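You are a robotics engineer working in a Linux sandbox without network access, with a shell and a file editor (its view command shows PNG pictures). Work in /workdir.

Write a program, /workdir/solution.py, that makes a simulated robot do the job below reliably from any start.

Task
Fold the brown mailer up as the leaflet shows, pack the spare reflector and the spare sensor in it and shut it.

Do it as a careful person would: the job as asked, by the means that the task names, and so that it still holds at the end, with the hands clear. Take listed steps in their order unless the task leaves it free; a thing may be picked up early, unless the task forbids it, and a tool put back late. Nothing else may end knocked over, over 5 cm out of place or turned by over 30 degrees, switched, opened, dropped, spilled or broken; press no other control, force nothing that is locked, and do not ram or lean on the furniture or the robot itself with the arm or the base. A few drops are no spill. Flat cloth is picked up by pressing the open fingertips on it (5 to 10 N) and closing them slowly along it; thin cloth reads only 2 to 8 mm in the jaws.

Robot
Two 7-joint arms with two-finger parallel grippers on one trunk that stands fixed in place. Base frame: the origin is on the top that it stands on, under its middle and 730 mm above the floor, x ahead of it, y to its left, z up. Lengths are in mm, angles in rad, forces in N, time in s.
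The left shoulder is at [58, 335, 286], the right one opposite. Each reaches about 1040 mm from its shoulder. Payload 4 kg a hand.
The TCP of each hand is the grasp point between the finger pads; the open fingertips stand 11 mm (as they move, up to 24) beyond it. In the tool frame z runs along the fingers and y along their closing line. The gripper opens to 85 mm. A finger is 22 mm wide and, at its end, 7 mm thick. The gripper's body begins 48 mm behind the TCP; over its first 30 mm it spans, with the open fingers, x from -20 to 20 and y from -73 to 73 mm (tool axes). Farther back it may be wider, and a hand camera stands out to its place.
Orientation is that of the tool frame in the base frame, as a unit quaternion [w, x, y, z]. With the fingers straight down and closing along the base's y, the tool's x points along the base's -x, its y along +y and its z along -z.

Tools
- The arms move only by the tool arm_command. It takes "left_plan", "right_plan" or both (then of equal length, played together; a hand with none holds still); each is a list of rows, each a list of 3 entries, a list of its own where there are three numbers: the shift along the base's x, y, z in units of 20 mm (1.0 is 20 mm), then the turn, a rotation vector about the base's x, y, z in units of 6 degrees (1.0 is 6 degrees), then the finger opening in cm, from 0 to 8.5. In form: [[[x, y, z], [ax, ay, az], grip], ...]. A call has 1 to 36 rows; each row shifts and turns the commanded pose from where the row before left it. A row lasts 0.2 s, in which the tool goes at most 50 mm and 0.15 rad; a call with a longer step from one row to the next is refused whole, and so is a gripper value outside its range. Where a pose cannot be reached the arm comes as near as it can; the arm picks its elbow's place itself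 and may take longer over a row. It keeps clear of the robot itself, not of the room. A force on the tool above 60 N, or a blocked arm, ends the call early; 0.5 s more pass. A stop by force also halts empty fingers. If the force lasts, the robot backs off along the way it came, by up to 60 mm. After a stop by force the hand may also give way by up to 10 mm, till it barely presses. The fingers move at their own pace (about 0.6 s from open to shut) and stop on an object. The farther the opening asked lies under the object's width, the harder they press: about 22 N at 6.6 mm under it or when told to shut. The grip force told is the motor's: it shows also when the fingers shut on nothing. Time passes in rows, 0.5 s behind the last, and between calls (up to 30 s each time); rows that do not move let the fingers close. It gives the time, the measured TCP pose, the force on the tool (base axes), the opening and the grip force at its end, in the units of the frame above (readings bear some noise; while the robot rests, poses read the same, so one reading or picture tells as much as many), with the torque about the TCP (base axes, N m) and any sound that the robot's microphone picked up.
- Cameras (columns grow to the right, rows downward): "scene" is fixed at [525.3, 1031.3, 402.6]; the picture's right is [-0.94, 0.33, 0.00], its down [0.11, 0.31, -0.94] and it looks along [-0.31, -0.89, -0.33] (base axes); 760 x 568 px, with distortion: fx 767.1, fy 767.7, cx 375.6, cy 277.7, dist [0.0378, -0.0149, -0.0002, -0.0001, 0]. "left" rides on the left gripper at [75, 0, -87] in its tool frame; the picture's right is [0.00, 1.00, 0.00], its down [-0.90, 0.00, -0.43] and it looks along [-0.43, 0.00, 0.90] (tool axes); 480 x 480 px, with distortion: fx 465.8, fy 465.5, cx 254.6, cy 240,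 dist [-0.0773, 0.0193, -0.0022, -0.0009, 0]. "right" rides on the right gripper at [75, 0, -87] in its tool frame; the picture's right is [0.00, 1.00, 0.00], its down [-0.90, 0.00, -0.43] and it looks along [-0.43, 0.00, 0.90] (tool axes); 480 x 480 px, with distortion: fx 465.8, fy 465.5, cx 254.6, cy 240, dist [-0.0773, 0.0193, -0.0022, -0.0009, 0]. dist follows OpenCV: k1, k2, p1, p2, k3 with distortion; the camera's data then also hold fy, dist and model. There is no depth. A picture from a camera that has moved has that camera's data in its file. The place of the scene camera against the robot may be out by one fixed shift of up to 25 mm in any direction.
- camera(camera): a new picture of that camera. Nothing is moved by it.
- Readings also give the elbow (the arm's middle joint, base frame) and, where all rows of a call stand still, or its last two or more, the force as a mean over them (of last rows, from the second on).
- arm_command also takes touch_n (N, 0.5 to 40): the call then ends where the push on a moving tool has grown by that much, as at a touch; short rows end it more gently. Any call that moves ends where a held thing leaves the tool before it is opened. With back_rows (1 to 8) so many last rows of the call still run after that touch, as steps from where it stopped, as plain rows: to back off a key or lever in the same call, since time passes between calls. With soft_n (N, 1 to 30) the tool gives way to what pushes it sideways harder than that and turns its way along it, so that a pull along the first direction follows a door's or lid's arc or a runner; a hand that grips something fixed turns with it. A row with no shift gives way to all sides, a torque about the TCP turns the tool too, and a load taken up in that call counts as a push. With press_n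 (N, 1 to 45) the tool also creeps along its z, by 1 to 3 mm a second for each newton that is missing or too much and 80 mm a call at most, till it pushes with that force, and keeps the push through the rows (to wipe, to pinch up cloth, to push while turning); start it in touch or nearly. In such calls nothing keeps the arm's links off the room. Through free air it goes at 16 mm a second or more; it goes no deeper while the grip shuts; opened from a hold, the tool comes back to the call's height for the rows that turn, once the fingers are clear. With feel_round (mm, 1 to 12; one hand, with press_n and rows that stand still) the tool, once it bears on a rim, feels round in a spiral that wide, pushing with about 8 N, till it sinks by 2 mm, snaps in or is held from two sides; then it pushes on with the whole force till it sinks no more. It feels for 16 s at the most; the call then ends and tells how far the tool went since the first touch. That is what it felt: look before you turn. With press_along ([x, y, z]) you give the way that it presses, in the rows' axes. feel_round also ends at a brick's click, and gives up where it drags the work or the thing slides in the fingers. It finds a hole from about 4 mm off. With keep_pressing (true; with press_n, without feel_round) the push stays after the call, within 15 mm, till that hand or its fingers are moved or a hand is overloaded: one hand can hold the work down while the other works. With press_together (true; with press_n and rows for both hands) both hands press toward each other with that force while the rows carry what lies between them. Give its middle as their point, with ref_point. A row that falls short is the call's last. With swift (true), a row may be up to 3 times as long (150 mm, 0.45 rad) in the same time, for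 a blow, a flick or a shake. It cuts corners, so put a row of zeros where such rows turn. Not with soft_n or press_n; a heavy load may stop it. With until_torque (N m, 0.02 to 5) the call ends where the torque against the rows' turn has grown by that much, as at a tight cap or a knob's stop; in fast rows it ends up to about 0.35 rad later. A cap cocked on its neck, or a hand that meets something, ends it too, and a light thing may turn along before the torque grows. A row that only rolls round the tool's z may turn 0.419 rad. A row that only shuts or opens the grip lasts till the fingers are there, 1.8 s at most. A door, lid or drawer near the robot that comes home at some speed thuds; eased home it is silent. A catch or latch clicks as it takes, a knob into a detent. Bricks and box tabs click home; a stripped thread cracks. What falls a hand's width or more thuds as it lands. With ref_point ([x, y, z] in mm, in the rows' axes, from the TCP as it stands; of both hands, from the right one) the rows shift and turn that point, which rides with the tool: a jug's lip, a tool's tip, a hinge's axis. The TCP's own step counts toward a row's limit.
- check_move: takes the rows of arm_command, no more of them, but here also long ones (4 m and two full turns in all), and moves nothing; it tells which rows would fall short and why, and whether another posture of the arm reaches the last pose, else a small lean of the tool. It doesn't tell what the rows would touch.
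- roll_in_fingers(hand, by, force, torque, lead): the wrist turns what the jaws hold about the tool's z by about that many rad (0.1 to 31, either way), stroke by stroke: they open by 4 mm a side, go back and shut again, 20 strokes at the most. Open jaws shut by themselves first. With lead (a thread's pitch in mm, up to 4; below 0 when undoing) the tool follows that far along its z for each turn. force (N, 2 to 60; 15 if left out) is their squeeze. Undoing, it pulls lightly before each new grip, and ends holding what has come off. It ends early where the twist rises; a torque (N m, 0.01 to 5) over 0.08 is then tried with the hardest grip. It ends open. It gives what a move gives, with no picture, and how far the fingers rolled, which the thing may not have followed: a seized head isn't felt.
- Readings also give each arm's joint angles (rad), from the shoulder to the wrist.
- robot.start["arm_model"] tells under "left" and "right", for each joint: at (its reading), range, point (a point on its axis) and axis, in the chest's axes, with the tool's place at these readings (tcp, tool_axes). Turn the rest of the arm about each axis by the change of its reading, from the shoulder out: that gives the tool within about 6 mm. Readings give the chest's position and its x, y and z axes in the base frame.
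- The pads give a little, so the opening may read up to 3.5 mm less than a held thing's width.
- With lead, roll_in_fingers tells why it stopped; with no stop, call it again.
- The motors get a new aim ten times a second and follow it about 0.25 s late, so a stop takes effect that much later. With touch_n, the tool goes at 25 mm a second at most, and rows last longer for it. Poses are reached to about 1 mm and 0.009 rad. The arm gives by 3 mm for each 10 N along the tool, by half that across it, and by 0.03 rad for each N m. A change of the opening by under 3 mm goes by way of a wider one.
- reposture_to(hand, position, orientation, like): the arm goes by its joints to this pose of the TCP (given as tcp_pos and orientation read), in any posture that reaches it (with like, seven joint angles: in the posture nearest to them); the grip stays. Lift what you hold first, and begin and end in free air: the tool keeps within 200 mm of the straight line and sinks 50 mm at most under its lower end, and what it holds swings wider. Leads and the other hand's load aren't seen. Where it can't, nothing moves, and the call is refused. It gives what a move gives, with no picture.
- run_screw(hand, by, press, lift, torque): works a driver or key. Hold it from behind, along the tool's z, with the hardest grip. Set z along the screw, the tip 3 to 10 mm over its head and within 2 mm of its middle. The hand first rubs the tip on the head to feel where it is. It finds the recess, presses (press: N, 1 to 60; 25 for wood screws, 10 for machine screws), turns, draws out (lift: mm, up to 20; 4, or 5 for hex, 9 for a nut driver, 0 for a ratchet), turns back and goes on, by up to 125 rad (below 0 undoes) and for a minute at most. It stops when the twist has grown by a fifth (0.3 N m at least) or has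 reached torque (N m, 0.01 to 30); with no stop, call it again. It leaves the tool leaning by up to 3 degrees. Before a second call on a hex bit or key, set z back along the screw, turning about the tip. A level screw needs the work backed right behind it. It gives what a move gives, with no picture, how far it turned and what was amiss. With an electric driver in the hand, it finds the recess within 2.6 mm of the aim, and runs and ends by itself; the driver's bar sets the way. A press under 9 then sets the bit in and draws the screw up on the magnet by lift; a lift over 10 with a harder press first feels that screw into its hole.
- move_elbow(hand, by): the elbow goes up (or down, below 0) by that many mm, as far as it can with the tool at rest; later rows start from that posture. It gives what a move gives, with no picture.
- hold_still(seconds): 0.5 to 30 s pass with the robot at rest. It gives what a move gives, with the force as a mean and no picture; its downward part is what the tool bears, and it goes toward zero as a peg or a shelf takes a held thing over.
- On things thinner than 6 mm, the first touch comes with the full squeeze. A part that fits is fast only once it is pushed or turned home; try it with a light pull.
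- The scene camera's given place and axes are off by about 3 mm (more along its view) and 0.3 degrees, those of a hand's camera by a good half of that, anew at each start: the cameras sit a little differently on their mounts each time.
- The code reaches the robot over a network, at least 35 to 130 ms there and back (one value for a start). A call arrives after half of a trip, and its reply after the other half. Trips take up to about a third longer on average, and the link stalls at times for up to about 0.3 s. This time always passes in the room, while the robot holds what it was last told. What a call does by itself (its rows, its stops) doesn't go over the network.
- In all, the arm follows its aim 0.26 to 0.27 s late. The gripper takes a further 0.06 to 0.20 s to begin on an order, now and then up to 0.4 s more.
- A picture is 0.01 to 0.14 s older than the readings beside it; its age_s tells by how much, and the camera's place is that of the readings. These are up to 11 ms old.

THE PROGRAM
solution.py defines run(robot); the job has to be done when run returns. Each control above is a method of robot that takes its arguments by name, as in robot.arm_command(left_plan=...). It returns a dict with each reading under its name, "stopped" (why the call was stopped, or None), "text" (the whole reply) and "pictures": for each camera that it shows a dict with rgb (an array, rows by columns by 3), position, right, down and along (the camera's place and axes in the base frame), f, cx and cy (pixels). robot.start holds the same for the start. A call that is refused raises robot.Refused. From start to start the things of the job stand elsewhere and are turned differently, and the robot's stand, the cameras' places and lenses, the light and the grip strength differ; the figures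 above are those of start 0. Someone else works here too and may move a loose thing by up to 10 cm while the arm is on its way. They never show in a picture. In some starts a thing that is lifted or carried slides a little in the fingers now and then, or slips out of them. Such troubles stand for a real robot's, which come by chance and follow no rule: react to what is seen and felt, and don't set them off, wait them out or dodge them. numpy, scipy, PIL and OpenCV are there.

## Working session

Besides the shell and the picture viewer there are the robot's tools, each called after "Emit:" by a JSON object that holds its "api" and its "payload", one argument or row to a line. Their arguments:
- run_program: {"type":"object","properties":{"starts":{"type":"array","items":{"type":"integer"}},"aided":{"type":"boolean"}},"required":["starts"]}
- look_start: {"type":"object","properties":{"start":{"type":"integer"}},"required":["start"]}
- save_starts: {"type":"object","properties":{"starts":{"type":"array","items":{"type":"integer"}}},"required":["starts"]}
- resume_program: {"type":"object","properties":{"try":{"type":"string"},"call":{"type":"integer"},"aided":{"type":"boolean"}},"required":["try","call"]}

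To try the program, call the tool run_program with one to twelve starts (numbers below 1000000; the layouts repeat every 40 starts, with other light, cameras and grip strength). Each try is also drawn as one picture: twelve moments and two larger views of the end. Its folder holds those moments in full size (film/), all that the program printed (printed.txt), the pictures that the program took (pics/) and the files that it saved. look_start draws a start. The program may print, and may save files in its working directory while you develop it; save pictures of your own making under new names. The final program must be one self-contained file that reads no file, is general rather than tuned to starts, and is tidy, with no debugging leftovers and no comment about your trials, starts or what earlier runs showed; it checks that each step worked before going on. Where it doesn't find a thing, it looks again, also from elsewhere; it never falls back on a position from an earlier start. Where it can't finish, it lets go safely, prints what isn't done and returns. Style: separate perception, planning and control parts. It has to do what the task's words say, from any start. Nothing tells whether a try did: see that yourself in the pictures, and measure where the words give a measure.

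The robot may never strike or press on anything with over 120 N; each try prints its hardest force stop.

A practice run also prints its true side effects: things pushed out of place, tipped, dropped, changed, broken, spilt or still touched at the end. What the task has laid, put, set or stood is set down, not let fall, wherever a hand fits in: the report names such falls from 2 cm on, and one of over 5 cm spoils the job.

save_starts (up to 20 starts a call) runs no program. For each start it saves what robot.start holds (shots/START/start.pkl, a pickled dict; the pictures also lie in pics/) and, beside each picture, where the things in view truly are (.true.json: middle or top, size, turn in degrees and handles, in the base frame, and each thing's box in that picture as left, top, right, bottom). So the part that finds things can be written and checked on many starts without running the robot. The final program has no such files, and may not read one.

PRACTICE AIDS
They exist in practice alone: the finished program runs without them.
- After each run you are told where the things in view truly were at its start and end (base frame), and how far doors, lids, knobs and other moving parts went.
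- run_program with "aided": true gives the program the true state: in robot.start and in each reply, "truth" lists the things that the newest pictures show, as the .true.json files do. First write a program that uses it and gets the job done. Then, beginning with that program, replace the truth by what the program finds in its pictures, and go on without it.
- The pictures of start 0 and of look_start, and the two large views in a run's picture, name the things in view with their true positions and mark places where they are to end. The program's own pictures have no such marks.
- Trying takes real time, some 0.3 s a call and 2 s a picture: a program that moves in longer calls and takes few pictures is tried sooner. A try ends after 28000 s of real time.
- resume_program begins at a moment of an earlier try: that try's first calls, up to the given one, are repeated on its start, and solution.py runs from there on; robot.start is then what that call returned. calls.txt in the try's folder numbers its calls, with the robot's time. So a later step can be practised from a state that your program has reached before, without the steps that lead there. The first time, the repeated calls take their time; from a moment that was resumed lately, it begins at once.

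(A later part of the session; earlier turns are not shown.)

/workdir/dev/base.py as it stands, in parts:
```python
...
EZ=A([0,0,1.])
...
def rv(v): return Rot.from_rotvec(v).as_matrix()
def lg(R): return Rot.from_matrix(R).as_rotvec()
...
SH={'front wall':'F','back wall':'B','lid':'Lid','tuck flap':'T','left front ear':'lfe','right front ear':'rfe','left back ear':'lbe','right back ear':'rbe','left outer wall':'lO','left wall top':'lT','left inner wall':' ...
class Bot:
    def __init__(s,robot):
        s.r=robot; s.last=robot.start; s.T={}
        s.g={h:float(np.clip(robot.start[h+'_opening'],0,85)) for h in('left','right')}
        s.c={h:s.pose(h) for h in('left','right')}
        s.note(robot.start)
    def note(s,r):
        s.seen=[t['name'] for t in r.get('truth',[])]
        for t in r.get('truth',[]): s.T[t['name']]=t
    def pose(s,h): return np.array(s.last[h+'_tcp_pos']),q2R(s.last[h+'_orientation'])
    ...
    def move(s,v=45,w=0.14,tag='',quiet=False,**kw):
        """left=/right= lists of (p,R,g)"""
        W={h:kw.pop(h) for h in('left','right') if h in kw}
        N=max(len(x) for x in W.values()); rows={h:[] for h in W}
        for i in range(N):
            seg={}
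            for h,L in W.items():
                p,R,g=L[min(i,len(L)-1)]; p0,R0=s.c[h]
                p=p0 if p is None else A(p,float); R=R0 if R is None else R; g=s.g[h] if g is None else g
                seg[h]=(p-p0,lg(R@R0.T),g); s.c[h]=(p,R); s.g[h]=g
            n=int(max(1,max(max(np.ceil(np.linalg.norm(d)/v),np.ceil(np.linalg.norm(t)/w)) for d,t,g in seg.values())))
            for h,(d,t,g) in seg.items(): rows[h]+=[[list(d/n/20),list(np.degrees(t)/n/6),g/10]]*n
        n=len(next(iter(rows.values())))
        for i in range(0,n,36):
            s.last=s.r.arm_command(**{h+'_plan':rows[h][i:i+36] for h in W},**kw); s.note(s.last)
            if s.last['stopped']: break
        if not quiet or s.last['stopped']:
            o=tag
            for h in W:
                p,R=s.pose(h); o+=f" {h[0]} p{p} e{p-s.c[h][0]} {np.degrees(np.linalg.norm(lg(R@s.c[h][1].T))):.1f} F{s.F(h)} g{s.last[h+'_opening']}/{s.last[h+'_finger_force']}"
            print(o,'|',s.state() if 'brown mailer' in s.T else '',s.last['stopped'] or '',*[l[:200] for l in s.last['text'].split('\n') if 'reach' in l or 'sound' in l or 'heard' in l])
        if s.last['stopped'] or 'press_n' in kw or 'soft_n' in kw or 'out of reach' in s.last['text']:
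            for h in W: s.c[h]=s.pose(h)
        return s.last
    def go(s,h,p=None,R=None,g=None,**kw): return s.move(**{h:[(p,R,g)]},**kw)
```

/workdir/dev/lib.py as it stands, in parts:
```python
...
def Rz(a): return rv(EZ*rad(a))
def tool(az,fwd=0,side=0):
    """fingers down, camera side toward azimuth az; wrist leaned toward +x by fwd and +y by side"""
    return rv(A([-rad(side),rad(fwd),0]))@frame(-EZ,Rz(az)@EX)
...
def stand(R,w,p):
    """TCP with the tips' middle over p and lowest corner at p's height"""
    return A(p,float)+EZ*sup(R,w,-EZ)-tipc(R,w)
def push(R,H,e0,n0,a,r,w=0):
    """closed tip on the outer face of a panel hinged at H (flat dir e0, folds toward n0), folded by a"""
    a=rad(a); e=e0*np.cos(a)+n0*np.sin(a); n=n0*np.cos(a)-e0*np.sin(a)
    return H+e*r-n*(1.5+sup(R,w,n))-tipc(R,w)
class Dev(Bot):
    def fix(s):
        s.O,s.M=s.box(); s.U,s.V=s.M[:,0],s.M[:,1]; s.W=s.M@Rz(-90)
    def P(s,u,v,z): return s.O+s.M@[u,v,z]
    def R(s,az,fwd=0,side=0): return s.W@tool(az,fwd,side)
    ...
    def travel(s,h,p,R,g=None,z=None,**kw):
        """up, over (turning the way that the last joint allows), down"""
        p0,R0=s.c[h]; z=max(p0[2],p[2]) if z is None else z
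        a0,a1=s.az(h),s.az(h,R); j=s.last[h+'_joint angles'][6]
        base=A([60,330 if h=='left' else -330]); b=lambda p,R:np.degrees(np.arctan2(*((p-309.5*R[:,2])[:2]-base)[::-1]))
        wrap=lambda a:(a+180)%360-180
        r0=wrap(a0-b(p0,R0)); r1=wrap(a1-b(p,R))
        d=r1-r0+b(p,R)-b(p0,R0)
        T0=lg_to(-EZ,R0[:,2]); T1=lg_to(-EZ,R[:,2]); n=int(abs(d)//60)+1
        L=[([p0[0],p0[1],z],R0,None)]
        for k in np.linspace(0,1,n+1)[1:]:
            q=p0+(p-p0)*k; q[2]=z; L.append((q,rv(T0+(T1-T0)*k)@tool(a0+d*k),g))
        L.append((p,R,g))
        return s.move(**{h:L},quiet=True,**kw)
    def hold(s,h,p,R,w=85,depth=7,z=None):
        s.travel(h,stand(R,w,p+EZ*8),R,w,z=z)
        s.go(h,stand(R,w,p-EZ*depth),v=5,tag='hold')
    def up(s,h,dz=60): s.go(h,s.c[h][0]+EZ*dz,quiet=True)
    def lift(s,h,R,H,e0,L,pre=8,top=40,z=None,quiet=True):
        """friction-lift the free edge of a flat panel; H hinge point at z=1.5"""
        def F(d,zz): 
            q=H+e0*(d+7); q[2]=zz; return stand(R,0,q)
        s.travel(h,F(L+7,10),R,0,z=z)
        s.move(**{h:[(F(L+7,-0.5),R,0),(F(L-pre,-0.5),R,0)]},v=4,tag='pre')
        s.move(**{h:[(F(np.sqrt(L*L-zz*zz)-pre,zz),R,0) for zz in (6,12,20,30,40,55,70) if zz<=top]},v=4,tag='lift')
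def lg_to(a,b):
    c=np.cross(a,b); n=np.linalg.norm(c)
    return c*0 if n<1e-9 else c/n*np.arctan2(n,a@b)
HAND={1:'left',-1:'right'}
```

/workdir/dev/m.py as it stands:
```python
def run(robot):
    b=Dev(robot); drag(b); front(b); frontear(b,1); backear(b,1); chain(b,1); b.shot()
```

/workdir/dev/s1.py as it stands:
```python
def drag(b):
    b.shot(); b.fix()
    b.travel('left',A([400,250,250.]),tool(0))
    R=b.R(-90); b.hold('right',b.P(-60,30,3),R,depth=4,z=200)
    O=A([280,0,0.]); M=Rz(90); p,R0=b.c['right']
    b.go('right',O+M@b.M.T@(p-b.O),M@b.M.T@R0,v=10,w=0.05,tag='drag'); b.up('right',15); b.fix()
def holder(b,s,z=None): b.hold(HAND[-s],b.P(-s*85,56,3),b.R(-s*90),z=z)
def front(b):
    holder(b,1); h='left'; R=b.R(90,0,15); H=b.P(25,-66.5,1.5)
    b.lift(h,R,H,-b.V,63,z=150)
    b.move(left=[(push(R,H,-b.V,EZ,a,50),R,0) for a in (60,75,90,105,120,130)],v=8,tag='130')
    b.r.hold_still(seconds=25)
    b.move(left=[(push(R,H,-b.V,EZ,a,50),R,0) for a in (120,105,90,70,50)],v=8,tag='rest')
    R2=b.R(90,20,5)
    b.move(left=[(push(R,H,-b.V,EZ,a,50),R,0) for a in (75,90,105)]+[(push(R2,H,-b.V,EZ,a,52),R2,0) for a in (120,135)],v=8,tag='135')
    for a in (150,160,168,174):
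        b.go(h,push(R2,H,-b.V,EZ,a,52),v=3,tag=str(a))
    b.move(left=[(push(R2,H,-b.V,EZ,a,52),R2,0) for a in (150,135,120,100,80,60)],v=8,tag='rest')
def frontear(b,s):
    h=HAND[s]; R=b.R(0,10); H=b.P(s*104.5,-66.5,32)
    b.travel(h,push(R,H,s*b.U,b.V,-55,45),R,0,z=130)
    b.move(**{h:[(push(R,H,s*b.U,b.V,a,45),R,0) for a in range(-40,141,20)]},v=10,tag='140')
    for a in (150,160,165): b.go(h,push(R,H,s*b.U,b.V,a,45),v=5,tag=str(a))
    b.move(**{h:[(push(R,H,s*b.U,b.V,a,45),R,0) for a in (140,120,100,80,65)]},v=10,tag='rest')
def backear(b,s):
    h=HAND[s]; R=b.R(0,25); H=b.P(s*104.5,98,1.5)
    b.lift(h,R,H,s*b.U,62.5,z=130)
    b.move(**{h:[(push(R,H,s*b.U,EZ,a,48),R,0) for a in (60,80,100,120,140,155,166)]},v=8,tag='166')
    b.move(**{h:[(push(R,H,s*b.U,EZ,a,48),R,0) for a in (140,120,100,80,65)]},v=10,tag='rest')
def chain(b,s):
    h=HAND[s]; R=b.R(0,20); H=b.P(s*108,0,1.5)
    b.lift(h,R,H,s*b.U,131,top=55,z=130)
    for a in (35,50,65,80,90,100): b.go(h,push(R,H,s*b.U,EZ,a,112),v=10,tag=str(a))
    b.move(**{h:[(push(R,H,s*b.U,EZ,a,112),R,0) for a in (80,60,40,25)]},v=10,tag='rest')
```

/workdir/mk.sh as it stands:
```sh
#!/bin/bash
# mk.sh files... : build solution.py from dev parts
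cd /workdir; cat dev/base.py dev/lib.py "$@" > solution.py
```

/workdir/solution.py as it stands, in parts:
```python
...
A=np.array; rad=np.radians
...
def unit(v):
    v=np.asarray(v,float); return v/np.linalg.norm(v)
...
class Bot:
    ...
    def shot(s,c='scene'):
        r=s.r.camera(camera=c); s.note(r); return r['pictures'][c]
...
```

View /workdir/runs/015_start14/film.png

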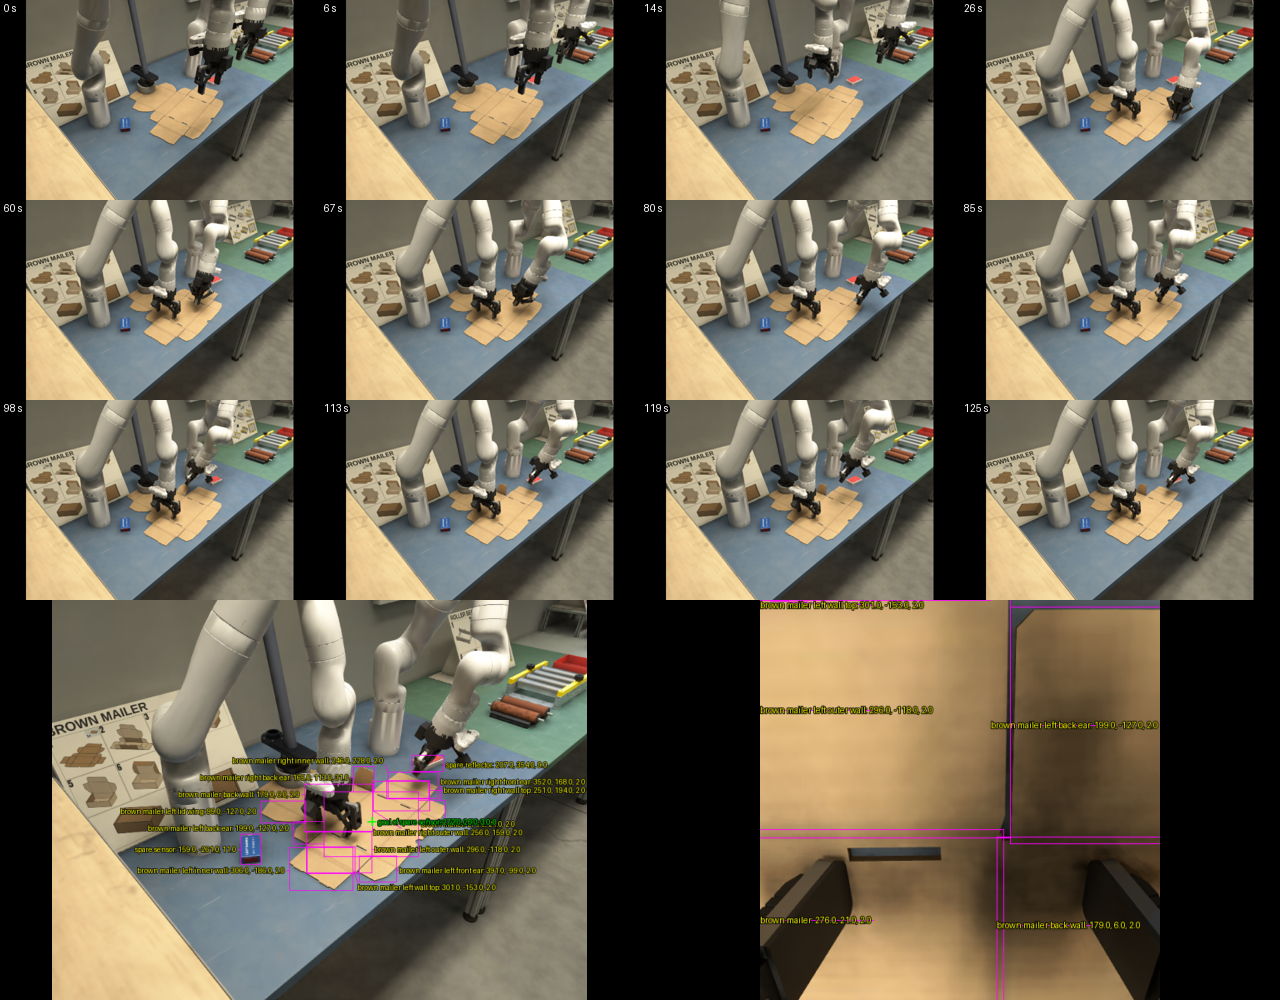

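```bash
cd /workdir; python - <<'EOF'
import re
s=open('dev/lib.py').read()
s=s.replace("        return s.move(**{h:L},quiet=True,**kw)\n","        s.move(**{h:L},quiet=True,**kw)\n        if not s.last['stopped']: s.c[h]=s.pose(h)\n")
a=s.index("    def lift("); b=s.index("def lg_to")
s=s[:a]+'''    def lift(s,h,R,H,e0,L,pre=9,top=45,z=None,dbg=False):
        """friction-lift the free edge of a flat panel; H hinge point at z=1.5; lets it spring back"""
        def F(d,zz): 
            q=H+e0*(d+7); q[2]=zz; return stand(R,0,q)
        s.travel(h,F(L+7,8),R,0,z=z)
        s.move(**{h:[(F(L+7,-1.2),R,0),(F(L-pre,-1.2),R,0)]},v=4,tag='pre')
        W=[(F(np.sqrt(L*L-zz*zz)-pre*min(1,max(.3,1.4-zz/40)),zz),R,0) for zz in (3,6,12,20,30,38,45,55,70,85) if zz<=top]
        if dbg:
            for w in W: s.move(**{h:[w]},v=4,tag='lift')
        else: s.move(**{h:W},v=4,tag='lift')
        s.move(**{h:[(F(L+12,top*0.5),R,0)]},v=8,tag='rel')
def edge(R,H,e0,a,L,under=14):
    """closed finger's side against the free edge of a rising panel"""
    q=H+e0*(L*np.cos(rad(a))+1.5*np.sin(rad(a))+13); q[2]=max(2,1.5+L*np.sin(rad(a))-under); return stand(R,0,q)
'''+s[b:]
s=s.replace("w=85,depth=7","w=85,depth=9")
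open('dev/lib.py','w').write(s)
s=open('dev/s1.py').read()
s=s.replace("R,depth=4,z=200)","R,depth=8,z=200)")
s=s.replace("""R=b.R(90,0,15); H=b.P(25,-66.5,1.5)
    b.lift(h,R,H,-b.V,63,z=150)
    b.move(left=[(push(R,H,-b.V,EZ,a,50),R,0) for a in (60,75,90,105,120,130)],v=8,tag='130')""","""R=b.R(90,0,0); H=b.P(-30,-66.5,1.5)
    b.lift(h,R,H,-b.V,63,z=150,dbg=True); H=b.P(35,-66.5,1.5)
    b.go(h,edge(R,H,-b.V,0,70),quiet=True)
    b.move(left=[(edge(R,H,-b.V,a,63),R,0) for a in (20,35,50,65,80)]+[(push(R,H,-b.V,EZ,a,48),R,0) for a in (95,110,120,130)],v=8,tag='130')""")
s=s.replace("""    b.lift(h,R,H,s*b.U,62.5,z=130)
    b.move(**{h:[(push(R,H,s*b.U,EZ,a,48),R,0) for a in (60,80,100,120,140,155,166)]},v=8,tag='166')""","""    b.lift(h,R,H,s*b.U,62.5,z=130)
    b.move(**{h:[(edge(R,H,s*b.U,0,70),R,0)]+[(edge(R,H,s*b.U,a,62.5),R,0) for a in (20,35,50,65,80)]+[(push(R,H,s*b.U,EZ,a,46),R,0) for a in (95,110,125,140,155,166)]},v=8,tag='166')""")
s=s.replace("""    b.lift(h,R,H,s*b.U,131,top=55,z=130)
    for a in (35,50,65,80,90,100): b.go(h,push(R,H,s*b.U,EZ,a,112),v=10,tag=str(a))
    b.move(**{h:[(push(R,H,s*b.U,EZ,a,112),R,0) for a in (80,60,40,25)]},v=10,tag='rest')""","""    b.lift(h,R,H,s*b.U,131,top=85,z=130,dbg=True)""")
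s=s.replace("h=HAND[s]; R=b.R(0,20); H=b.P(s*108,0,1.5)","h=HAND[s]; R=b.R(0,10); H=b.P(s*108,0,1.5)")
s=s.replace("def frontear(b,s):\n","def frontear(b,s):\n    b.fix()\n").replace("def backear(b,s):\n","def backear(b,s):\n    b.fix()\n").replace("def chain(b,s):\n","def chain(b,s):\n    b.fix()\n").replace("holder(b,1); h=","holder(b,1); b.fix(); h=")
open('dev/s1.py','w').write(s)
s=open('dev/base.py').read()
s=s.replace("""f"box {t['centre']} {t['yaw']} t{t['tilt']} \"""","""f"box {t['centre'][0]:.0f},{t['centre'][1]:.0f},{t['centre'][2]:.0f} {t['yaw']:.0f} t{t['tilt']} \"""")
s=s.replace("""o+=f" {h[0]} p{p} e{p-s.c[h][0]} {np.degrees(np.linalg.norm(lg(R@s.c[h][1].T))):.1f} F{s.F(h)} g{s.last[h+'_opening']}/{s.last[h+'_finger_force']}\"""","""f=lambda v:','.join(f'{x:.0f}' for x in v); o+=f" {h[0]} p{f(p)} e{f(p-s.c[h][0])} F{f(s.F(h))} g{s.last[h+'_opening']:.0f}\"""")
s=s.replace("            print(o,'|'","            log(o,'|'")
s=s.replace("class Bot:","""LOG=open('log.txt','w')
def log(*a): print(*a,file=LOG,flush=True)
class Bot:""")
open('dev/base.py','w').write(s)
EOF
./mk.sh dev/s1.py dev/m.py; python dev/fake.py solution.py
```

```text
   !! 39 {'hh': 28} {'left': array([192.2,  61.7,  41.8])}
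   !! 40 {'hh': 32} {'left': array([192.2, 140.4,  59.7])}
calls 54
```

Emit:
{"api": "run_program", "payload": {
  "starts": [14],
  "aided": true
}}

```text
start 14: the program ran to its end; ended at 138 s after 55 calls; force stops 0; side effects: mailer is still touched; mailer back is still touched; picture: runs/016_start14/film.png
truly, at the start (base frame, mm): brown mailer middle [279.0, 33.0, 2.0], turned 102.0 degrees; spare reflector middle [207.0, 354.0, 9.0], turned 82.0 degrees; brown mailer inside top [275.0, 32.0, 3.0], turned 102.0 degrees; spare sensor middle [159.0, -261.0, 11.0], turned 146.0 degrees; brown mailer left front ear middle [401.0, -79.0, 2.0], turned to -0.0 degrees (shut 90.0, open 0.0); brown mailer right front ear middle [346.0, 185.0, 2.0], turned to -0.0 degrees (shut 90.0, open 0.0); brown mailer left wall top middle [315.0, -138.0, 2.0], turned to 0.0 degrees (shut 90.0, open 0.0); brown mailer left outer wall middle [307.0, -104.0, 2.0], turned to 0.0 degrees (shut 90.0, open 0.0); brown mailer left inner wall middle [321.0, -172.0, 2.0], turned to 0.0 degrees (shut 90.0, open 0.0); brown mailer front wall middle [375.0, 53.0, 2.0], turned to 0.0 degrees (shut 90.0, open 0.0); brown mailer right outer wall middle [251.0, 170.0, 2.0], turned to 0.0 degrees (shut 90.0, open 0.0); brown mailer right wall top middle [244.0, 204.0, 2.0], turned to 0.0 degrees (shut 90.0, open 0.0); brown mailer right inner wall middle [237.0, 238.0, 2.0], turned to 0.0 degrees (shut 90.0, open 0.0); brown mailer left back ear middle [212.0, -118.0, 2.0], turned to 0.0 degrees (shut 90.0, open 0.0); brown mailer right back ear middle [157.0, 146.0, 2.0], turned to 0.0 degrees (shut 90.0, open 0.0); brown mailer back wall middle [183.0, 13.0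, 2.0], turned to -0.0 degrees (shut 90.0, open 0.0)
truly, at the end (base frame, mm): brown mailer middle [277.0, 13.0, 2.0], turned 98.0 degrees; spare reflector middle [207.0, 354.0, 9.0], turned 82.0 degrees; brown mailer inside top [273.0, 12.0, 3.0], turned 98.0 degrees; spare sensor middle [159.0, -261.0, 11.0], turned 146.0 degrees; brown mailer left back ear middle [200.0, -134.0, 2.0], turned to 0.1 degrees (shut 90.0, open 0.0); brown mailer left outer wall middle [296.0, -126.0, 2.0], turned to 0.0 degrees (shut 90.0, open 0.0); brown mailer right inner wall middle [248.0, 220.0, 2.0], turned to -0.1 degrees (shut 90.0, open 0.0); brown mailer back wall middle [180.0, -1.0, 2.0], turned to -0.0 degrees (shut 90.0, open 0.0); brown mailer left wall top middle [301.0, -161.0, 2.0], turned to -0.0 degrees (shut 90.0, open 0.0); brown mailer right wall top middle [253.0, 186.0, 2.0], turned to -0.2 degrees (shut 90.0, open 0.0); brown mailer left inner wall middle [306.0, -195.0, 2.0], turned to -0.0 degrees (shut 90.0, open 0.0); brown mailer right outer wall middle [257.0, 151.0, 2.0], turned to 0.1 degrees (shut 90.0, open 0.0); brown mailer left lid wing middle [99.0, -134.0, 2.0], turned to 0.1 degrees (shut 90.0, open 0.0); brown mailer left front ear middle [391.0, -108.0, 2.0], turned to 0.0 degrees (shut 90.0, open 0.0); brown mailer lid middle [84.0, -14.0, 2.0], turned to 0.0 degrees (shut 90.0, open 0.0); brown mailer right front ear middle [354.0, 160.0, 2.0], turned to -0.0 degrees (shut 90.0, open 0.0)
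truly, parts that move: brown mailer left front ear turns from 90 (shut) to 0 (open) degrees: -0 at the start, -0 to -0 on the way, 0 at the end; brown mailer right front ear turns from 90 (shut) to 0 (open) degrees: -0 at the start, -0 to -0 on the way, -0 at the end; brown mailer left wall top turns from 90 (shut) to 0 (open) degrees: 0 at the start, 0 to 0 on the way, -0 at the end; brown mailer left outer wall turns from 90 (shut) to 0 (open) degrees: 0 at the start, 0 to 0.1 on the way, 0 at the end; brown mailer left inner wall turns from 90 (shut) to 0 (open) degrees: 0 at the start, 0 to 0 on the way, -0 at the end; brown mailer front wall turns from 90 (shut) to 0 (open) degrees: 0 at the start, 0 to 12.5 on the way, -0 at the end; brown mailer right outer wall turns from 90 (shut) to 0 (open) degrees: 0 at the start, 0 to 8.3 on the way, 0.1 at the end; brown mailer right wall top turns from 90 (shut) to 0 (open) degrees: 0 at the start, -0.2 to 9 on the way, -0.2 at the end
```

```bash
cd /workdir; cat > L.sh <<'EOF'
#!/bin/bash
d=$(ls -d /workdir/runs/* | tail -${2:-1} | head -1); echo $d; cat $d/log.txt | tail -${1:-100}
EOF
chmod +x L.sh; ./L.sh
```

```text
/workdir/runs/016_start14
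hold r p262,-31,13 e-0,1,7 F-2,-3,20 g86 | box 279,33,2 102 t0  
drag r p253,-55,12 e3,5,6 F2,5,12 g88 | box 278,15,2 98 t0  
 r p250,-59,21 e-0,1,-0 F0,0,-0 g85 | box 278,13,2 98 t0  stopped in row 1 (right hand): the held thing left the tool; the commanded pose is now the measured one
hold r p234,-79,13 e-0,-0,8 F0,-5,24 g86 | box 278,13,2 98 t0  
pre l p414,4,25 e6,3,2 F9,1,-1 g0 | box 277,14,2 98 t0 F=1 
lift l p414,4,29 e5,3,2 F8,2,-1 g0 | box 277,14,2 98 t0 F=5 
lift l p413,4,31 e5,3,1 F8,2,-2 g0 | box 277,14,2 98 t0 F=7 
lift l p412,4,37 e5,3,1 F8,2,-3 g0 | box 277,14,2 98 t0 F=12 
lift l p406,2,47 e-0,2,3 F-0,1,0 g0 | box 277,14,2 98 t0  
lift l p404,1,57 e0,1,3 F-1,0,-0 g0 | box 277,14,2 98 t0  
lift l p402,1,64 e1,1,2 F1,-0,-0 g0 | box 277,14,2 98 t0  
lift l p396,1,71 e-0,2,2 F-0,-0,-0 g0 | box 277,14,2 98 t0  
rel l p428,5,48 e-1,1,1 F0,1,0 g0 | box 277,14,2 98 t0  
130 l p314,55,67 e-0,1,0 F-0,0,-1 g0 | box 277,14,2 98 t0  
rest l p382,65,55 e-0,2,1 F-1,-0,0 g0 | box 277,14,2 98 t0  
135 l p315,58,65 e1,3,1 F-0,0,1 g0 | box 277,14,2 98 t0  
150 l p304,56,54 e0,2,1 F-0,1,0 g0 | box 277,14,2 98 t0  
160 l p298,55,46 e-1,2,2 F1,-0,-0 g0 | box 277,14,2 98 t0  
168 l p296,55,40 e-1,2,2 F1,-0,-0 g0 | box 277,14,2 98 t0  
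174 l p295,55,35 e-1,2,1 F0,0,0 g0 | box 277,14,2 98 t0  
rest l p385,69,62 e-1,3,1 F0,1,-0 g0 | box 277,14,2 98 t0  
140 l p293,99,56 e-1,1,0 F0,-0,-0 g0 | box 277,14,2 98 t0  
150 l p301,92,56 e-0,1,1 F1,0,0 g0 | box 277,14,2 98 t0  
160 l p309,87,57 e-0,0,1 F-0,0,-0 g0 | box 277,14,2 98 t0  
165 l p312,85,56 e-1,1,0 F-1,1,-1 g0 | box 277,14,2 98 t0  
rest l p293,158,58 e-1,2,2 F0,-0,-0 g0 | box 277,14,2 98 t0  
pre l p164,170,28 e-3,5,3 F-0,12,0 g0 | box 276,13,2 98 t0 rbe=1 
lift l p170,152,74 e1,0,3 F-1,-1,-1 g0 | box 277,13,2 98 t0 rbe=13 
rel l p164,186,51 e-0,-0,2 F1,0,-1 g0 | box 277,13,2 98 t0 rbe=13 
166 l p182,63,42 e0,0,1 F-0,0,-0 g0 | box 277,13,2 98 t0 rbe=13 
rest l p170,141,61 e-0,0,1 F-0,-0,-0 g0 | box 277,13,2 98 t0 rbe=13 
pre l p247,255,25 e-1,6,1 F0,14,4 g0 | box 277,13,2 98 t0 rbe=13 
lift l p247,254,29 e-1,6,0 F1,14,-0 g0 | box 277,13,2 98 t0 rbe=13 rT=2 rI=2 
lift l p248,254,31 e-1,6,-0 F1,14,0 g0 | box 277,13,2 98 t0 rbe=13 rT=2 rI=3 
lift l p248,253,38 e-0,5,0 F1,13,2 g0 | box 277,13,2 98 t0 rbe=13 rT=5 rI=6 
lift l p248,251,45 e-0,4,-0 F-0,9,2 g0 | box 277,13,2 98 t0 rbe=13 rT=9 rI=9 
lift l p248,250,55 e-0,2,-1 F1,3,2 g0 | box 277,13,2 98 t0 rbe=13 rO=4 rT=9 rI=9 
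lift l p248,249,62 e-0,1,-1 F1,2,0 g0 | box 277,13,2 98 t0 rbe=13 rO=8 rT=8 rI=8 
lift l p248,247,69 e-1,1,-1 F1,-0,0 g0 | box 277,13,2 98 t0 rbe=13 
lift l p249,244,80 e0,1,-1 F0,1,0 g0 | box 277,13,2 98 t0 rbe=13 
lift l p250,235,95 e-0,1,-0 F-0,0,-0 g0 | box 277,13,2 98 t0 rbe=13 
lift l p252,224,111 e0,1,0 F-0,0,0 g0 | box 277,13,2 98 t0  
rel l p245,270,68 e-0,1,-1 F-0,0,0 g0 | box 277,13,2 98 t0  
```

```bash
cd /workdir; python - <<'EOF'
s=open('dev/lib.py').read()
s=s.replace("        L.append((p,R,g))\n","        L.append((p,R,g)); L+=[(p,R,g)]*3\n")
open('dev/lib.py','w').write(s)
EOF
cat > dev/m.py <<'EOF'
def run(robot):
    b=Dev(robot); b.shot(); b.fix()
    def slide(h,d,n,tag):
        for i in range(n): b.go(h,b.c[h][0]+d,v=5,tag=tag)
    b.hold('left',A([330,330,0.]),tool(90),depth=6); slide('left',A([0,8,0]),3,'table'); b.up('left',100)
    b.hold('right',b.P(-60,30,3),b.R(-90),depth=7,z=200); slide('right',-b.U*8,4,'card x'); slide('right',b.U*8,5,'card -x'); b.up('right',20); b.up('right',2); b.fix()
    b.hold('right',b.P(-60,30,3),b.R(-90),depth=2.5); slide('right',-b.U*8,4,'light'); slide('right',-b.V*8,4,'light y');b.up('right',20); b.up('right',2); b.fix()
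    b.hold('left',b.P(200,0,3),b.R(0,15),depth=13,z=150)
    b.hold('right',b.P(-60,0,3),b.R(-90),depth=4); slide('right',-b.U*8,4,'held card')
    b.up('right',20); b.up('right',2); b.up('left',20); b.up('left',50); b.fix()
    b.hold('right',b.P(-30,30,3),b.R(-90),w=0,depth=4); slide('right',b.U*8,4,'closed')
EOF
./mk.sh dev/s1.py dev/m.py; python dev/fake.py solution.py
```

```text
calls 52
```

Emit:
{"api": "run_program", "payload": {
  "starts": [14],
  "aided": true
}}

```text
start 14: the program ran to its end; ended at 75 s after 52 calls; force stops 0; side effects: mailer is still touched; picture: runs/017_start14/film.png
truly, at the start (base frame, mm): brown mailer middle [279.0, 33.0, 2.0], turned 102.0 degrees; spare reflector middle [207.0, 354.0, 9.0], turned 82.0 degrees; brown mailer inside top [275.0, 32.0, 3.0], turned 102.0 degrees; spare sensor middle [159.0, -261.0, 11.0], turned 146.0 degrees; brown mailer left front ear middle [401.0, -79.0, 2.0], turned to -0.0 degrees (shut 90.0, open 0.0); brown mailer right front ear middle [346.0, 185.0, 2.0], turned to -0.0 degrees (shut 90.0, open 0.0); brown mailer left wall top middle [315.0, -138.0, 2.0], turned to 0.0 degrees (shut 90.0, open 0.0); brown mailer left outer wall middle [307.0, -104.0, 2.0], turned to 0.0 degrees (shut 90.0, open 0.0); brown mailer left inner wall middle [321.0, -172.0, 2.0], turned to 0.0 degrees (shut 90.0, open 0.0); brown mailer front wall middle [375.0, 53.0, 2.0], turned to 0.0 degrees (shut 90.0, open 0.0); brown mailer right outer wall middle [251.0, 170.0, 2.0], turned to 0.0 degrees (shut 90.0, open 0.0); brown mailer right wall top middle [244.0, 204.0, 2.0], turned to 0.0 degrees (shut 90.0, open 0.0); brown mailer right inner wall middle [237.0,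 238.0, 2.0], turned to 0.0 degrees (shut 90.0, open 0.0); brown mailer left back ear middle [212.0, -118.0, 2.0], turned to 0.0 degrees (shut 90.0, open 0.0); brown mailer right back ear middle [157.0, 146.0, 2.0], turned to 0.0 degrees (shut 90.0, open 0.0); brown mailer back wall middle [183.0, 13.0, 2.0], turned to -0.0 degrees (shut 90.0, open 0.0)
truly, at the end (base frame, mm): brown mailer middle [296.0, 43.0, 2.0], turned 103.0 degrees; spare reflector middle [207.0, 354.0, 9.0], turned 82.0 degrees; brown mailer inside top [292.0, 42.0, 3.0], turned 103.0 degrees; spare sensor middle [159.0, -261.0, 11.0], turned 146.0 degrees; brown mailer right wall top middle [257.0, 214.0, 2.0], turned to 0.6 degrees (shut 90.0, open 0.0); brown mailer back wall middle [200.0, 21.0, 2.0], turned to 0.0 degrees (shut 90.0, open 0.0); brown mailer right inner wall middle [250.0, 247.0, 2.0], turned to 0.0 degrees (shut 90.0, open 0.0); brown mailer right outer wall middle [265.0, 180.0, 2.0], turned to 0.0 degrees (shut 90.0, open 0.0); brown mailer right front ear middle [361.0, 196.0, 2.0], turned to 0.0 degrees (shut 90.0, open 0.0); brown mailer left outer wall middle [326.0, -94.0, 2.0], turned to 0.0 degrees (shut 90.0, open 0.0); brown mailer front wall middle [391.0, 64.0, 2.0], turned to 0.1 degrees (shut 90.0, open 0.0); brown mailer left back ear middle [231.0, -110.0, 2.0], turned to 0.0 degrees (shut 90.0, open 0.0); brown mailer left wall top middle [334.0, -128.0, 2.0], turned to -0.0 degrees (shut 90.0, open 0.0); brown mailer lid middle [106.0, 0.0, 2.0], turned to -0.0 degrees (shut 90.0, open 0.0); brown mailer left front ear middle [419.0, -68.0, 2.0], turned to 0.0 degrees (shut 90.0, open 0.0); brown mailer left inner wall middle [341.0, -161.0, 2.0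], turned to -0.0 degrees (shut 90.0, open 0.0)
truly, parts that move: brown mailer left front ear turns from 90 (shut) to 0 (open) degrees: -0 at the start, -0 to -0 on the way, 0 at the end; brown mailer right front ear turns from 90 (shut) to 0 (open) degrees: -0 at the start, -0 to -0 on the way, 0 at the end; brown mailer left wall top turns from 90 (shut) to 0 (open) degrees: 0 at the start, 0 to 0 on the way, -0 at the end; brown mailer left outer wall turns from 90 (shut) to 0 (open) degrees: 0 at the start, 0 to 0.1 on the way, 0 at the end; brown mailer left inner wall turns from 90 (shut) to 0 (open) degrees: 0 at the start, 0 to 0 on the way, -0 at the end; brown mailer front wall turns from 90 (shut) to 0 (open) degrees: 0 at the start, 0 to 0.1 on the way, 0.1 at the end; brown mailer right outer wall turns from 90 (shut) to 0 (open) degrees: 0 at the start, -0.1 to 0 on the way, 0 at the end; brown mailer right wall top turns from 90 (shut) to 0 (open) degrees: 0 at the start, 0 to 0.6 on the way, 0.6 at the end
```

```bash
cd /workdir; ./L.sh
```

```text
/workdir/runs/017_start14
hold l p330,329,11 e0,-1,6 F-2,2,22 g86 | box 279,33,2 102 t0  
table l p330,332,10 e0,-6,5 F-2,-11,20 g86 | box 279,33,2 102 t0  
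table l p331,340,9 e1,-6,4 F-1,-8,18 g88 | box 279,33,2 102 t0  
table l p331,348,9 e1,-6,4 F-0,-8,13 g88 | box 279,33,2 102 t0  
 l p331,351,27 e1,-3,-78 F0,-1,2 g85 | box 279,33,2 102 t0  stopped in row 3 (left hand): the held thing left the tool; the commanded pose is now the measured one
hold r p261,-31,13 e-1,1,6 F1,-2,18 g85 | box 279,33,2 102 t0  
card x r p262,-33,14 e-2,7,6 F-2,6,16 g85 | box 280,32,2 102 t0  
card x r p264,-41,13 e-2,6,6 F-3,5,15 g86 | box 282,26,2 102 t0  
card x r p266,-49,12 e-1,7,5 F-2,5,14 g88 | box 284,21,2 101 t0  
card x r p267,-57,12 e-2,6,5 F0,4,12 g88 | box 285,15,2 101 t0  
card -x r p265,-54,12 e-2,1,5 F2,-4,13 g88 | box 284,17,2 101 t0  
card -x r p264,-48,11 e-2,-0,4 F1,-5,13 g88 | box 282,21,2 101 t0  
card -x r p262,-41,11 e-1,-1,4 F0,-4,14 g88 | box 281,27,2 101 t0  
card -x r p260,-32,11 e-2,-0,4 F1,-3,10 g88 | box 280,33,2 101 t0  
card -x r p259,-24,11 e-2,0,4 F1,-4,10 g88 | box 279,39,2 102 t0  
 r p258,-22,24 e-2,2,-3 F0,0,-1 g85 | box 279,40,2 102 t0  stopped in row 1 (right hand): the held thing left the tool; the commanded pose is now the measured one
hold r p262,-25,14 e-1,0,2 F-0,-1,5 g86 | box 279,40,2 102 t0  
light r p263,-30,14 e-1,3,2 F-0,3,4 g86 | box 280,36,2 102 t0  
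light r p264,-40,14 e-1,1,2 F-1,3,6 g85 | box 281,30,2 101 t0  
light r p267,-47,14 e0,2,2 F-1,2,8 g85 | box 283,26,2 101 t0  
light r p268,-54,14 e-1,2,2 F-0,3,8 g85 | box 284,21,2 101 t0  
light y r p274,-54,13 e-3,0,2 F-1,-0,6 g86 | box 286,21,2 101 t0  
light y r p282,-53,13 e-3,0,2 F-2,0,7 g86 | box 291,21,2 102 t0  
light y r p290,-51,13 e-2,0,2 F-3,-1,7 g86 | box 295,23,2 102 t0  
light y r p298,-50,13 e-2,-1,2 F-3,-1,9 g86 | box 299,24,2 102 t0  
hold l p261,217,14 e0,-3,10 F-3,-3,32 g86 | box 300,24,2 102 t0 rT=1 
hold r p313,-35,14 e0,0,3 F-1,-1,8 g86 | box 300,24,2 102 t0 rT=1 
held card r p314,-39,14 e0,4,4 F-0,5,7 g85 | box 300,24,2 102 t0 rT=1 
held card r p316,-47,14 e-0,3,4 F-0,4,6 g85 | box 300,24,2 102 t0 rT=1 
held card r p317,-55,14 e-0,3,4 F-1,4,7 g85 | box 300,24,2 102 t0 rT=1 
held card r p319,-63,14 e-0,3,4 F-0,3,6 g86 | box 300,24,2 102 t0 rT=1 
hold r p277,-11,27 e-0,1,3 F-0,-3,8 g0 | box 300,24,2 102 t0 rT=1 
closed r p274,-4,27 e-1,0,4 F-1,-3,12 g0 | box 299,28,2 102 t0 rT=1 
closed r p272,5,27 e-1,1,3 F1,-3,8 g0 | box 298,32,2 102 t0 rT=1 
closed r p271,13,27 e-1,1,3 F0,-3,8 g0 | box 297,37,2 102 t0 rT=1 
closed r p269,20,27 e-1,0,3 F0,-2,9 g0 | box 296,43,2 103 t0 rT=1 
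```

```bash
cd /workdir
python - <<'EOF'
s=open('dev/lib.py').read()
a=s.index("    def lift("); b=s.index("def edge(")
s=s[:a]+'''    def lift(s,h,R,H,e0,L,pre=11,top=55,z=None,dbg=False):
        """friction-lift the free edge of a flat panel; H hinge point at z=1.5; lets it spring back"""
        def F(d,zz): 
            q=H+e0*(d+7); q[2]=zz; return stand(R,0,q)
        s.travel(h,F(L+7,5),R,0,z=z)
        s.move(**{h:[(F(L+7,-1.2),R,0),(F(L-pre,-1.2),R,0)]},v=4,tag='pre')
        W=[(F(L*np.cos(rad(a))-pre,L*np.sin(rad(a))-3),R,0) for a in np.arange(10,top+1,9)]
        if dbg:
            for w in W: s.move(**{h:[w]},v=12,tag='lift')
        else: s.move(**{h:W},v=12,tag='lift')
        s.move(**{h:[(F(L*np.cos(rad(top/2))+8,L*np.sin(rad(top/2))),R,0),(F(L+15,15),R,0)]},v=12,tag='rel')
'''+s[b:]
open('dev/lib.py','w').write(s)
s=open('dev/base.py').read()
s=s.replace("""        W={h:kw.pop(h) for h in('left','right') if h in kw}
""","""        W={h:kw.pop(h) for h in('left','right') if h in kw}
""")
s=s.replace("""            for h in W: s.c[h]=s.pose(h)
        return s.last""","""            end={h:s.c[h] for h in W}
            for h in W: s.c[h]=s.pose(h)
            if s.last['stopped'] and 'left the tool' in s.last['stopped']:
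                s.move(v=v,w=w,quiet=True,**{h:[(*end[h],s.g[h])] for h in W})
        return s.last""")
open('dev/base.py','w').write(s)
s=open('dev/s1.py').read()
a=s.index("def drag("); b=s.index("def holder(")
s=s[:a]+'''def drag(b):
    b.shot(); b.fix()
    b.travel('left',A([400,250,250.]),tool(0))
    for v,w in ((40,0.14),(10,0.05),(3,0.02)):
        R=b.R(-90); b.hold('right',b.P(0,45,3),R,depth=5,z=200 if v==40 else None)
        O=A([280,0,0.]); M=Rz(90); p,R0=b.c['right']; q=O+M@b.M.T@(p-b.O)
        b.go('right',p+(q-p)*1.25,rv(lg(M@b.M.T)*1.5)@R0,v=v,w=w,tag='drag'); b.up('right',15); b.fix()
'''+s[b:]
s=s.replace("63,z=150,dbg=True)","63,z=150)")
s=s.replace("H=b.P(s*108,0,1.5)\n    b.lift(h,R,H,s*b.U,131,top=85,z=130,dbg=True)","H=b.P(s*174,0,1.5)\n    b.lift(h,R,H,s*b.U,65,top=73,z=130,dbg=True)")
open('dev/s1.py','w').write(s)
EOF
cat > dev/m.py <<'EOF'
def run(robot):
    b=Dev(robot); drag(b); front(b); frontear(b,1); backear(b,1); chain(b,1); b.shot()
EOF
./mk.sh dev/s1.py dev/m.py; python dev/fake.py solution.py
```

```text
   !! 41 {'hh': 30} {'left': array([192.2,  61.7,  41.8])}
   !! 42 {'hh': 32} {'left': array([192.2, 140.4,  59.7])}
calls 54
```

Emit:
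{"api": "run_program", "payload": {
  "starts": [14],
  "aided": true
}}

```text
start 14: the program ran to its end; ended at 141 s after 55 calls; force stops 0; side effects: mailer is still touched; mailer back is still touched; picture: runs/018_start14/film.png
truly, at the start (base frame, mm): brown mailer middle [279.0, 33.0, 2.0], turned 102.0 degrees; spare reflector middle [207.0, 354.0, 9.0], turned 82.0 degrees; brown mailer inside top [275.0, 32.0, 3.0], turned 102.0 degrees; spare sensor middle [159.0, -261.0, 11.0], turned 146.0 degrees; brown mailer left front ear middle [401.0, -79.0, 2.0], turned to -0.0 degrees (shut 90.0, open 0.0); brown mailer right front ear middle [346.0, 185.0, 2.0], turned to -0.0 degrees (shut 90.0, open 0.0); brown mailer left wall top middle [315.0, -138.0, 2.0], turned to 0.0 degrees (shut 90.0, open 0.0); brown mailer left outer wall middle [307.0, -104.0, 2.0], turned to 0.0 degrees (shut 90.0, open 0.0); brown mailer left inner wall middle [321.0, -172.0, 2.0], turned to 0.0 degrees (shut 90.0, open 0.0); brown mailer front wall middle [375.0, 53.0, 2.0], turned to 0.0 degrees (shut 90.0, open 0.0); brown mailer right outer wall middle [251.0, 170.0, 2.0], turned to 0.0 degrees (shut 90.0, open 0.0); brown mailer right wall top middle [244.0, 204.0, 2.0], turned to 0.0 degrees (shut 90.0, open 0.0); brown mailer right inner wall middle [237.0, 238.0, 2.0], turned to 0.0 degrees (shut 90.0, open 0.0); brown mailer left back ear middle [212.0, -118.0, 2.0], turned to 0.0 degrees (shut 90.0, open 0.0); brown mailer right back ear middle [157.0, 146.0, 2.0], turned to 0.0 degrees (shut 90.0, open 0.0); brown mailer back wall middle [183.0, 13.0, 2.0], turned to -0.0 degrees (shut 90.0, open 0.0)
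truly, at the end (base frame, mm): brown mailer middle [276.0, 11.0, 2.0], turned 100.0 degrees; spare reflector middle [207.0, 354.0, 9.0], turned 82.0 degrees; brown mailer inside top [272.0, 10.0, 3.0], turned 100.0 degrees; spare sensor middle [159.0, -261.0, 11.0], turned 146.0 degrees; brown mailer right inner wall middle [241.0, 211.0, 20.0], turned to 34.6 degrees (shut 90.0, open 0.0); brown mailer left back ear middle [205.0, -139.0, 2.0], turned to 0.2 degrees (shut 90.0, open 0.0); brown mailer left outer wall middle [301.0, -127.0, 2.0], turned to 0.0 degrees (shut 90.0, open 0.0); brown mailer right wall top middle [246.0, 183.0, 2.0], turned to 1.2 degrees (shut 90.0, open 0.0); brown mailer back wall middle [180.0, -7.0, 2.0], turned to -0.0 degrees (shut 90.0, open 0.0); brown mailer left wall top middle [307.0, -162.0, 2.0], turned to -0.0 degrees (shut 90.0, open 0.0); brown mailer right outer wall middle [252.0, 148.0, 2.0], turned to -0.0 degrees (shut 90.0, open 0.0); brown mailer left inner wall middle [313.0, -195.0, 2.0], turned to -0.0 degrees (shut 90.0, open 0.0); brown mailer left lid wing middle [104.0, -142.0, 2.0], turned to 0.1 degrees (shut 90.0, open 0.0); brown mailer left front ear middle [392.0, -106.0, 14.0], turned to -0.0 degrees (shut 90.0, open 0.0); brown mailer right front ear middle [345.0, 160.0, 14.0], turned to -0.0 degrees (shut 90.0, open 0.0); brown mailer lid middle [85.0, -23.0, 2.0], turned to 0.0 degrees (shut 90.0, open 0.0)
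truly, parts that move: brown mailer left front ear turns from 90 (shut) to 0 (open) degrees: -0 at the start, -0 to -0 on the way, -0 at the end; brown mailer right front ear turns from 90 (shut) to 0 (open) degrees: -0 at the start, -0 to -0 on the way, -0 at the end; brown mailer left wall top turns from 90 (shut) to 0 (open) degrees: 0 at the start, 0 to 0 on the way, -0 at the end; brown mailer left outer wall turns from 90 (shut) to 0 (open) degrees: 0 at the start, 0 to 0 on the way, 0 at the end; brown mailer left inner wall turns from 90 (shut) to 0 (open) degrees: 0 at the start, 0 to 0 on the way, -0 at the end; brown mailer front wall turns from 90 (shut) to 0 (open) degrees: 0 at the start, 0 to 56.7 on the way, 24.6 at the end; brown mailer right outer wall turns from 90 (shut) to 0 (open) degrees: 0 at the start, -0.1 to 0 on the way, -0 at the end; brown mailer right wall top turns from 90 (shut) to 0 (open) degrees: 0 at the start, 0 to 12.9 on the way, 1.2 at the end
```

```bash
cd /workdir; ./L.sh
```

```text
/workdir/runs/018_start14
hold r p235,23,14 e0,-0,4 F-0,-4,10 g85 | box 279,33,2 102 t0  
drag r p236,-3,13 e1,3,4 F-0,3,8 g86 | box 279,18,2 100 t0  
hold r p234,10,13 e1,1,4 F-1,-1,11 g86 | box 278,17,2 100 t0  
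drag r p237,0,14 e2,2,5 F1,3,9 g86 | box 279,16,2 99 t0  
hold r p235,8,13 e1,-0,4 F0,-1,10 g86 | box 279,15,2 99 t0  
drag r p236,1,13 e1,3,4 F0,2,9 g86 | box 279,14,2 99 t0  
hold r p237,-80,13 e-0,0,8 F-5,-1,27 g86 | box 279,13,2 99 t0  
pre l p415,5,24 e7,2,1 F12,4,-0 g0 | box 278,13,2 99 t0  
lift l p386,1,76 e5,2,4 F8,3,6 g0 | box 277,14,2 99 t0 F=57 
rel l p433,6,38 e-0,-1,-1 F1,-0,-1 g0 | box 277,14,2 99 t0 F=25 
130 l p313,54,67 e-1,-0,0 F-0,0,0 g0 | box 277,14,2 99 t0 F=25 
rest l p384,63,54 e1,-1,0 F1,0,0 g0 | box 277,14,2 99 t0 F=25 
135 l p314,56,64 e-0,-0,-0 F-0,-0,-1 g0 | box 277,14,2 99 t0 F=25 
150 l p304,53,54 e-1,-1,1 F0,-0,0 g0 | box 277,14,2 99 t0 F=25 
160 l p298,53,43 e-1,-1,-1 F-0,1,0 g0 | box 277,14,2 99 t0 F=25 
168 l p297,53,38 e-0,-1,-1 F0,1,-1 g0 | box 277,14,2 99 t0 F=25 
174 l p296,52,34 e-1,-1,0 F-0,-0,-0 g0 | box 277,14,2 99 t0 F=25 
rest l p386,67,62 e-1,-1,0 F0,-0,-0 g0 | box 277,14,2 99 t0 F=25 
140 l p293,98,57 e-0,-1,1 F0,-0,0 g0 | box 277,14,2 99 t0 F=25 
150 l p300,91,58 e0,-1,2 F1,1,0 g0 | box 277,14,2 99 t0 F=25 
160 l p309,86,57 e1,-1,1 F-1,1,-0 g0 | box 277,14,2 99 t0 F=25 
165 l p313,84,58 e1,-1,2 F1,-0,-1 g0 | box 277,14,2 99 t0 F=25 
rest l p293,156,57 e1,-1,1 F0,-0,0 g0 | box 277,14,2 99 t0 F=25 
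pre l p161,166,26 e-4,5,1 F-2,14,1 g0 | box 277,12,2 100 t0  
lift l p166,137,78 e-3,2,3 F-3,8,11 g0 | box 276,12,2 100 t0 rbe=58 
rel l p160,186,42 e-1,-1,1 F0,-0,1 g0 | box 277,12,2 100 t0 rbe=26 
166 l p181,60,42 e0,-1,0 F-0,0,-0 g0 | box 277,12,2 100 t0 rbe=26 
rest l p168,138,60 e-0,-1,1 F0,0,0 g0 | box 277,12,2 100 t0 rbe=26 
pre l p236,251,26 e-4,7,1 F0,17,1 g0 | box 276,11,2 100 t0 rbe=26 
lift l p236,249,37 e-5,6,3 F2,18,3 g0 | box 276,11,2 100 t0 rbe=26 rT=5 rI=6 
lift l p236,246,46 e-4,6,3 F1,17,5 g0 | box 276,11,2 100 t0 rbe=26 rT=9 rI=11 
lift l p237,242,56 e-5,6,2 F-1,16,6 g0 | box 276,11,2 100 t0 rbe=26 rT=13 rI=16 
lift l p238,236,65 e-4,4,3 F-2,13,8 g0 | box 276,11,2 100 t0 rbe=26 rT=13 rI=27 
lift l p240,228,73 e-4,3,4 F-2,11,10 g0 | box 276,11,2 100 t0 rbe=26 rT=10 rI=41 
lift l p241,219,80 e-4,2,4 F-2,6,8 g0 | box 276,11,2 100 t0 rbe=26 rT=9 rI=52 
lift l p243,208,84 e-4,0,3 F-1,4,7 g0 | box 276,11,2 100 t0 rbe=26 rT=9 rI=64 
lift l p245,199,87 e-4,0,2 F-0,3,6 g0 | box 276,11,2 100 t0 rbe=26 rT=9 rI=73 
rel l p234,269,41 e-2,-1,1 F0,0,0 g0 | box 276,11,2 100 t0 rT=1 rI=35 
```

```bash
cd /workdir; python - <<'EOF'
s=open('dev/lib.py').read()
a=s.index("        W=[(F(L*np.cos(rad(a))-pre"); b=s.index("def edge(")
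s=s[:a]+'''        W=[(F(L*np.cos(rad(a))-np.interp(a,[35,90],[pre,1]),L*np.sin(rad(a))-3),R,0) for a in np.arange(10,top+1,10)]
        if dbg:
            for w in W: s.move(**{h:[w]},v=12,tag='lift')
        else: s.move(**{h:W},v=12,tag='lift')
        s.move(**{h:[(F(L*np.cos(rad(a))+2,L*np.sin(rad(a))-1),R,0) for a in np.arange(top-15,30,-15)]+[(F(L+8,35),R,0)]},v=12,tag='rel')
'''+s[b:]
s=s.replace("pre=11,top=55","pre=10,top=90").replace("under=14","under=20")
open('dev/lib.py','w').write(s)
s=open('dev/s1.py').read()
s=s.replace("b.go(h,edge(R,H,-b.V,0,70),quiet=True)","b.go(h,edge(R,H,-b.V,25,70),quiet=True)")
s=s.replace("for a in (20,35,50,65,80)","for a in (40,55,68,80)").replace("edge(R,H,s*b.U,0,70)","edge(R,H,s*b.U,25,70)")
s=s.replace("65,top=73,z=130,dbg=True)","65,z=130)")
s=s.replace("for v,w in ((40,0.14),(10,0.05),(3,0.02)):","for v,w in ((40,0.14),(40.1,0.14)):").replace("R,depth=5,z=200","R,depth=8,z=200")
s=s.replace("p+(q-p)*1.25,rv(lg(M@b.M.T)*1.5)@R0","p+(q-p)*1.3+unit(q-p)*5,rv(lg(M@b.M.T)*2)@R0")
open('dev/s1.py','w').write(s)
EOF
./mk.sh dev/s1.py dev/m.py; python dev/fake.py solution.py
```

```text
<string>:7: RuntimeWarning: invalid value encountered in divide
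numpy/linalg/_linalg.py:2431: RuntimeWarning: invalid value encountered in det
  r = _umath_linalg.det(a, signature=signature)
Traceback (most recent call last):
  File "/workdir/dev/fake.py", line 32, in <module>
    f=Fake(int(sys.argv[2]) if len(sys.argv)>2 else 14,(280,0,90)); G['run'](f); print('calls',f.n)
                                                                    ~~~~~~~~^^^
  File "<string>", line 174, in run
  File "<string>", line 142, in drag
  File "<string>", line 70, in go
  File "<string>", line 57, in move
  File "/workdir/dev/fake.py", line 19, in arm_command
    s.q[h],e=ik(h,p,R,s.q[h]); w=wrist(h,p,R)
             ~~^^^^^^^^^^^^^^
  File "/workdir/dev/model.py", line 84, in ik
    p0,R0,ax,pt=fk(h,q); e=np.r_[(p-p0)/300,lg(R@R0.T)]
                                            ~~^^^^^^^^
  File "/workdir/dev/base.py", line 12, in lg
    def lg(R): return Rot.from_matrix(R).as_rotvec()
                      ~~~~~~~~~~~~~~~^^^
  File "scipy/spatial/transform/_rotation.pyx", line 1159, in scipy.spatial.transform._rotation.Rotation.from_matrix
numpy.linalg.LinAlgError: SVD did not converge
```

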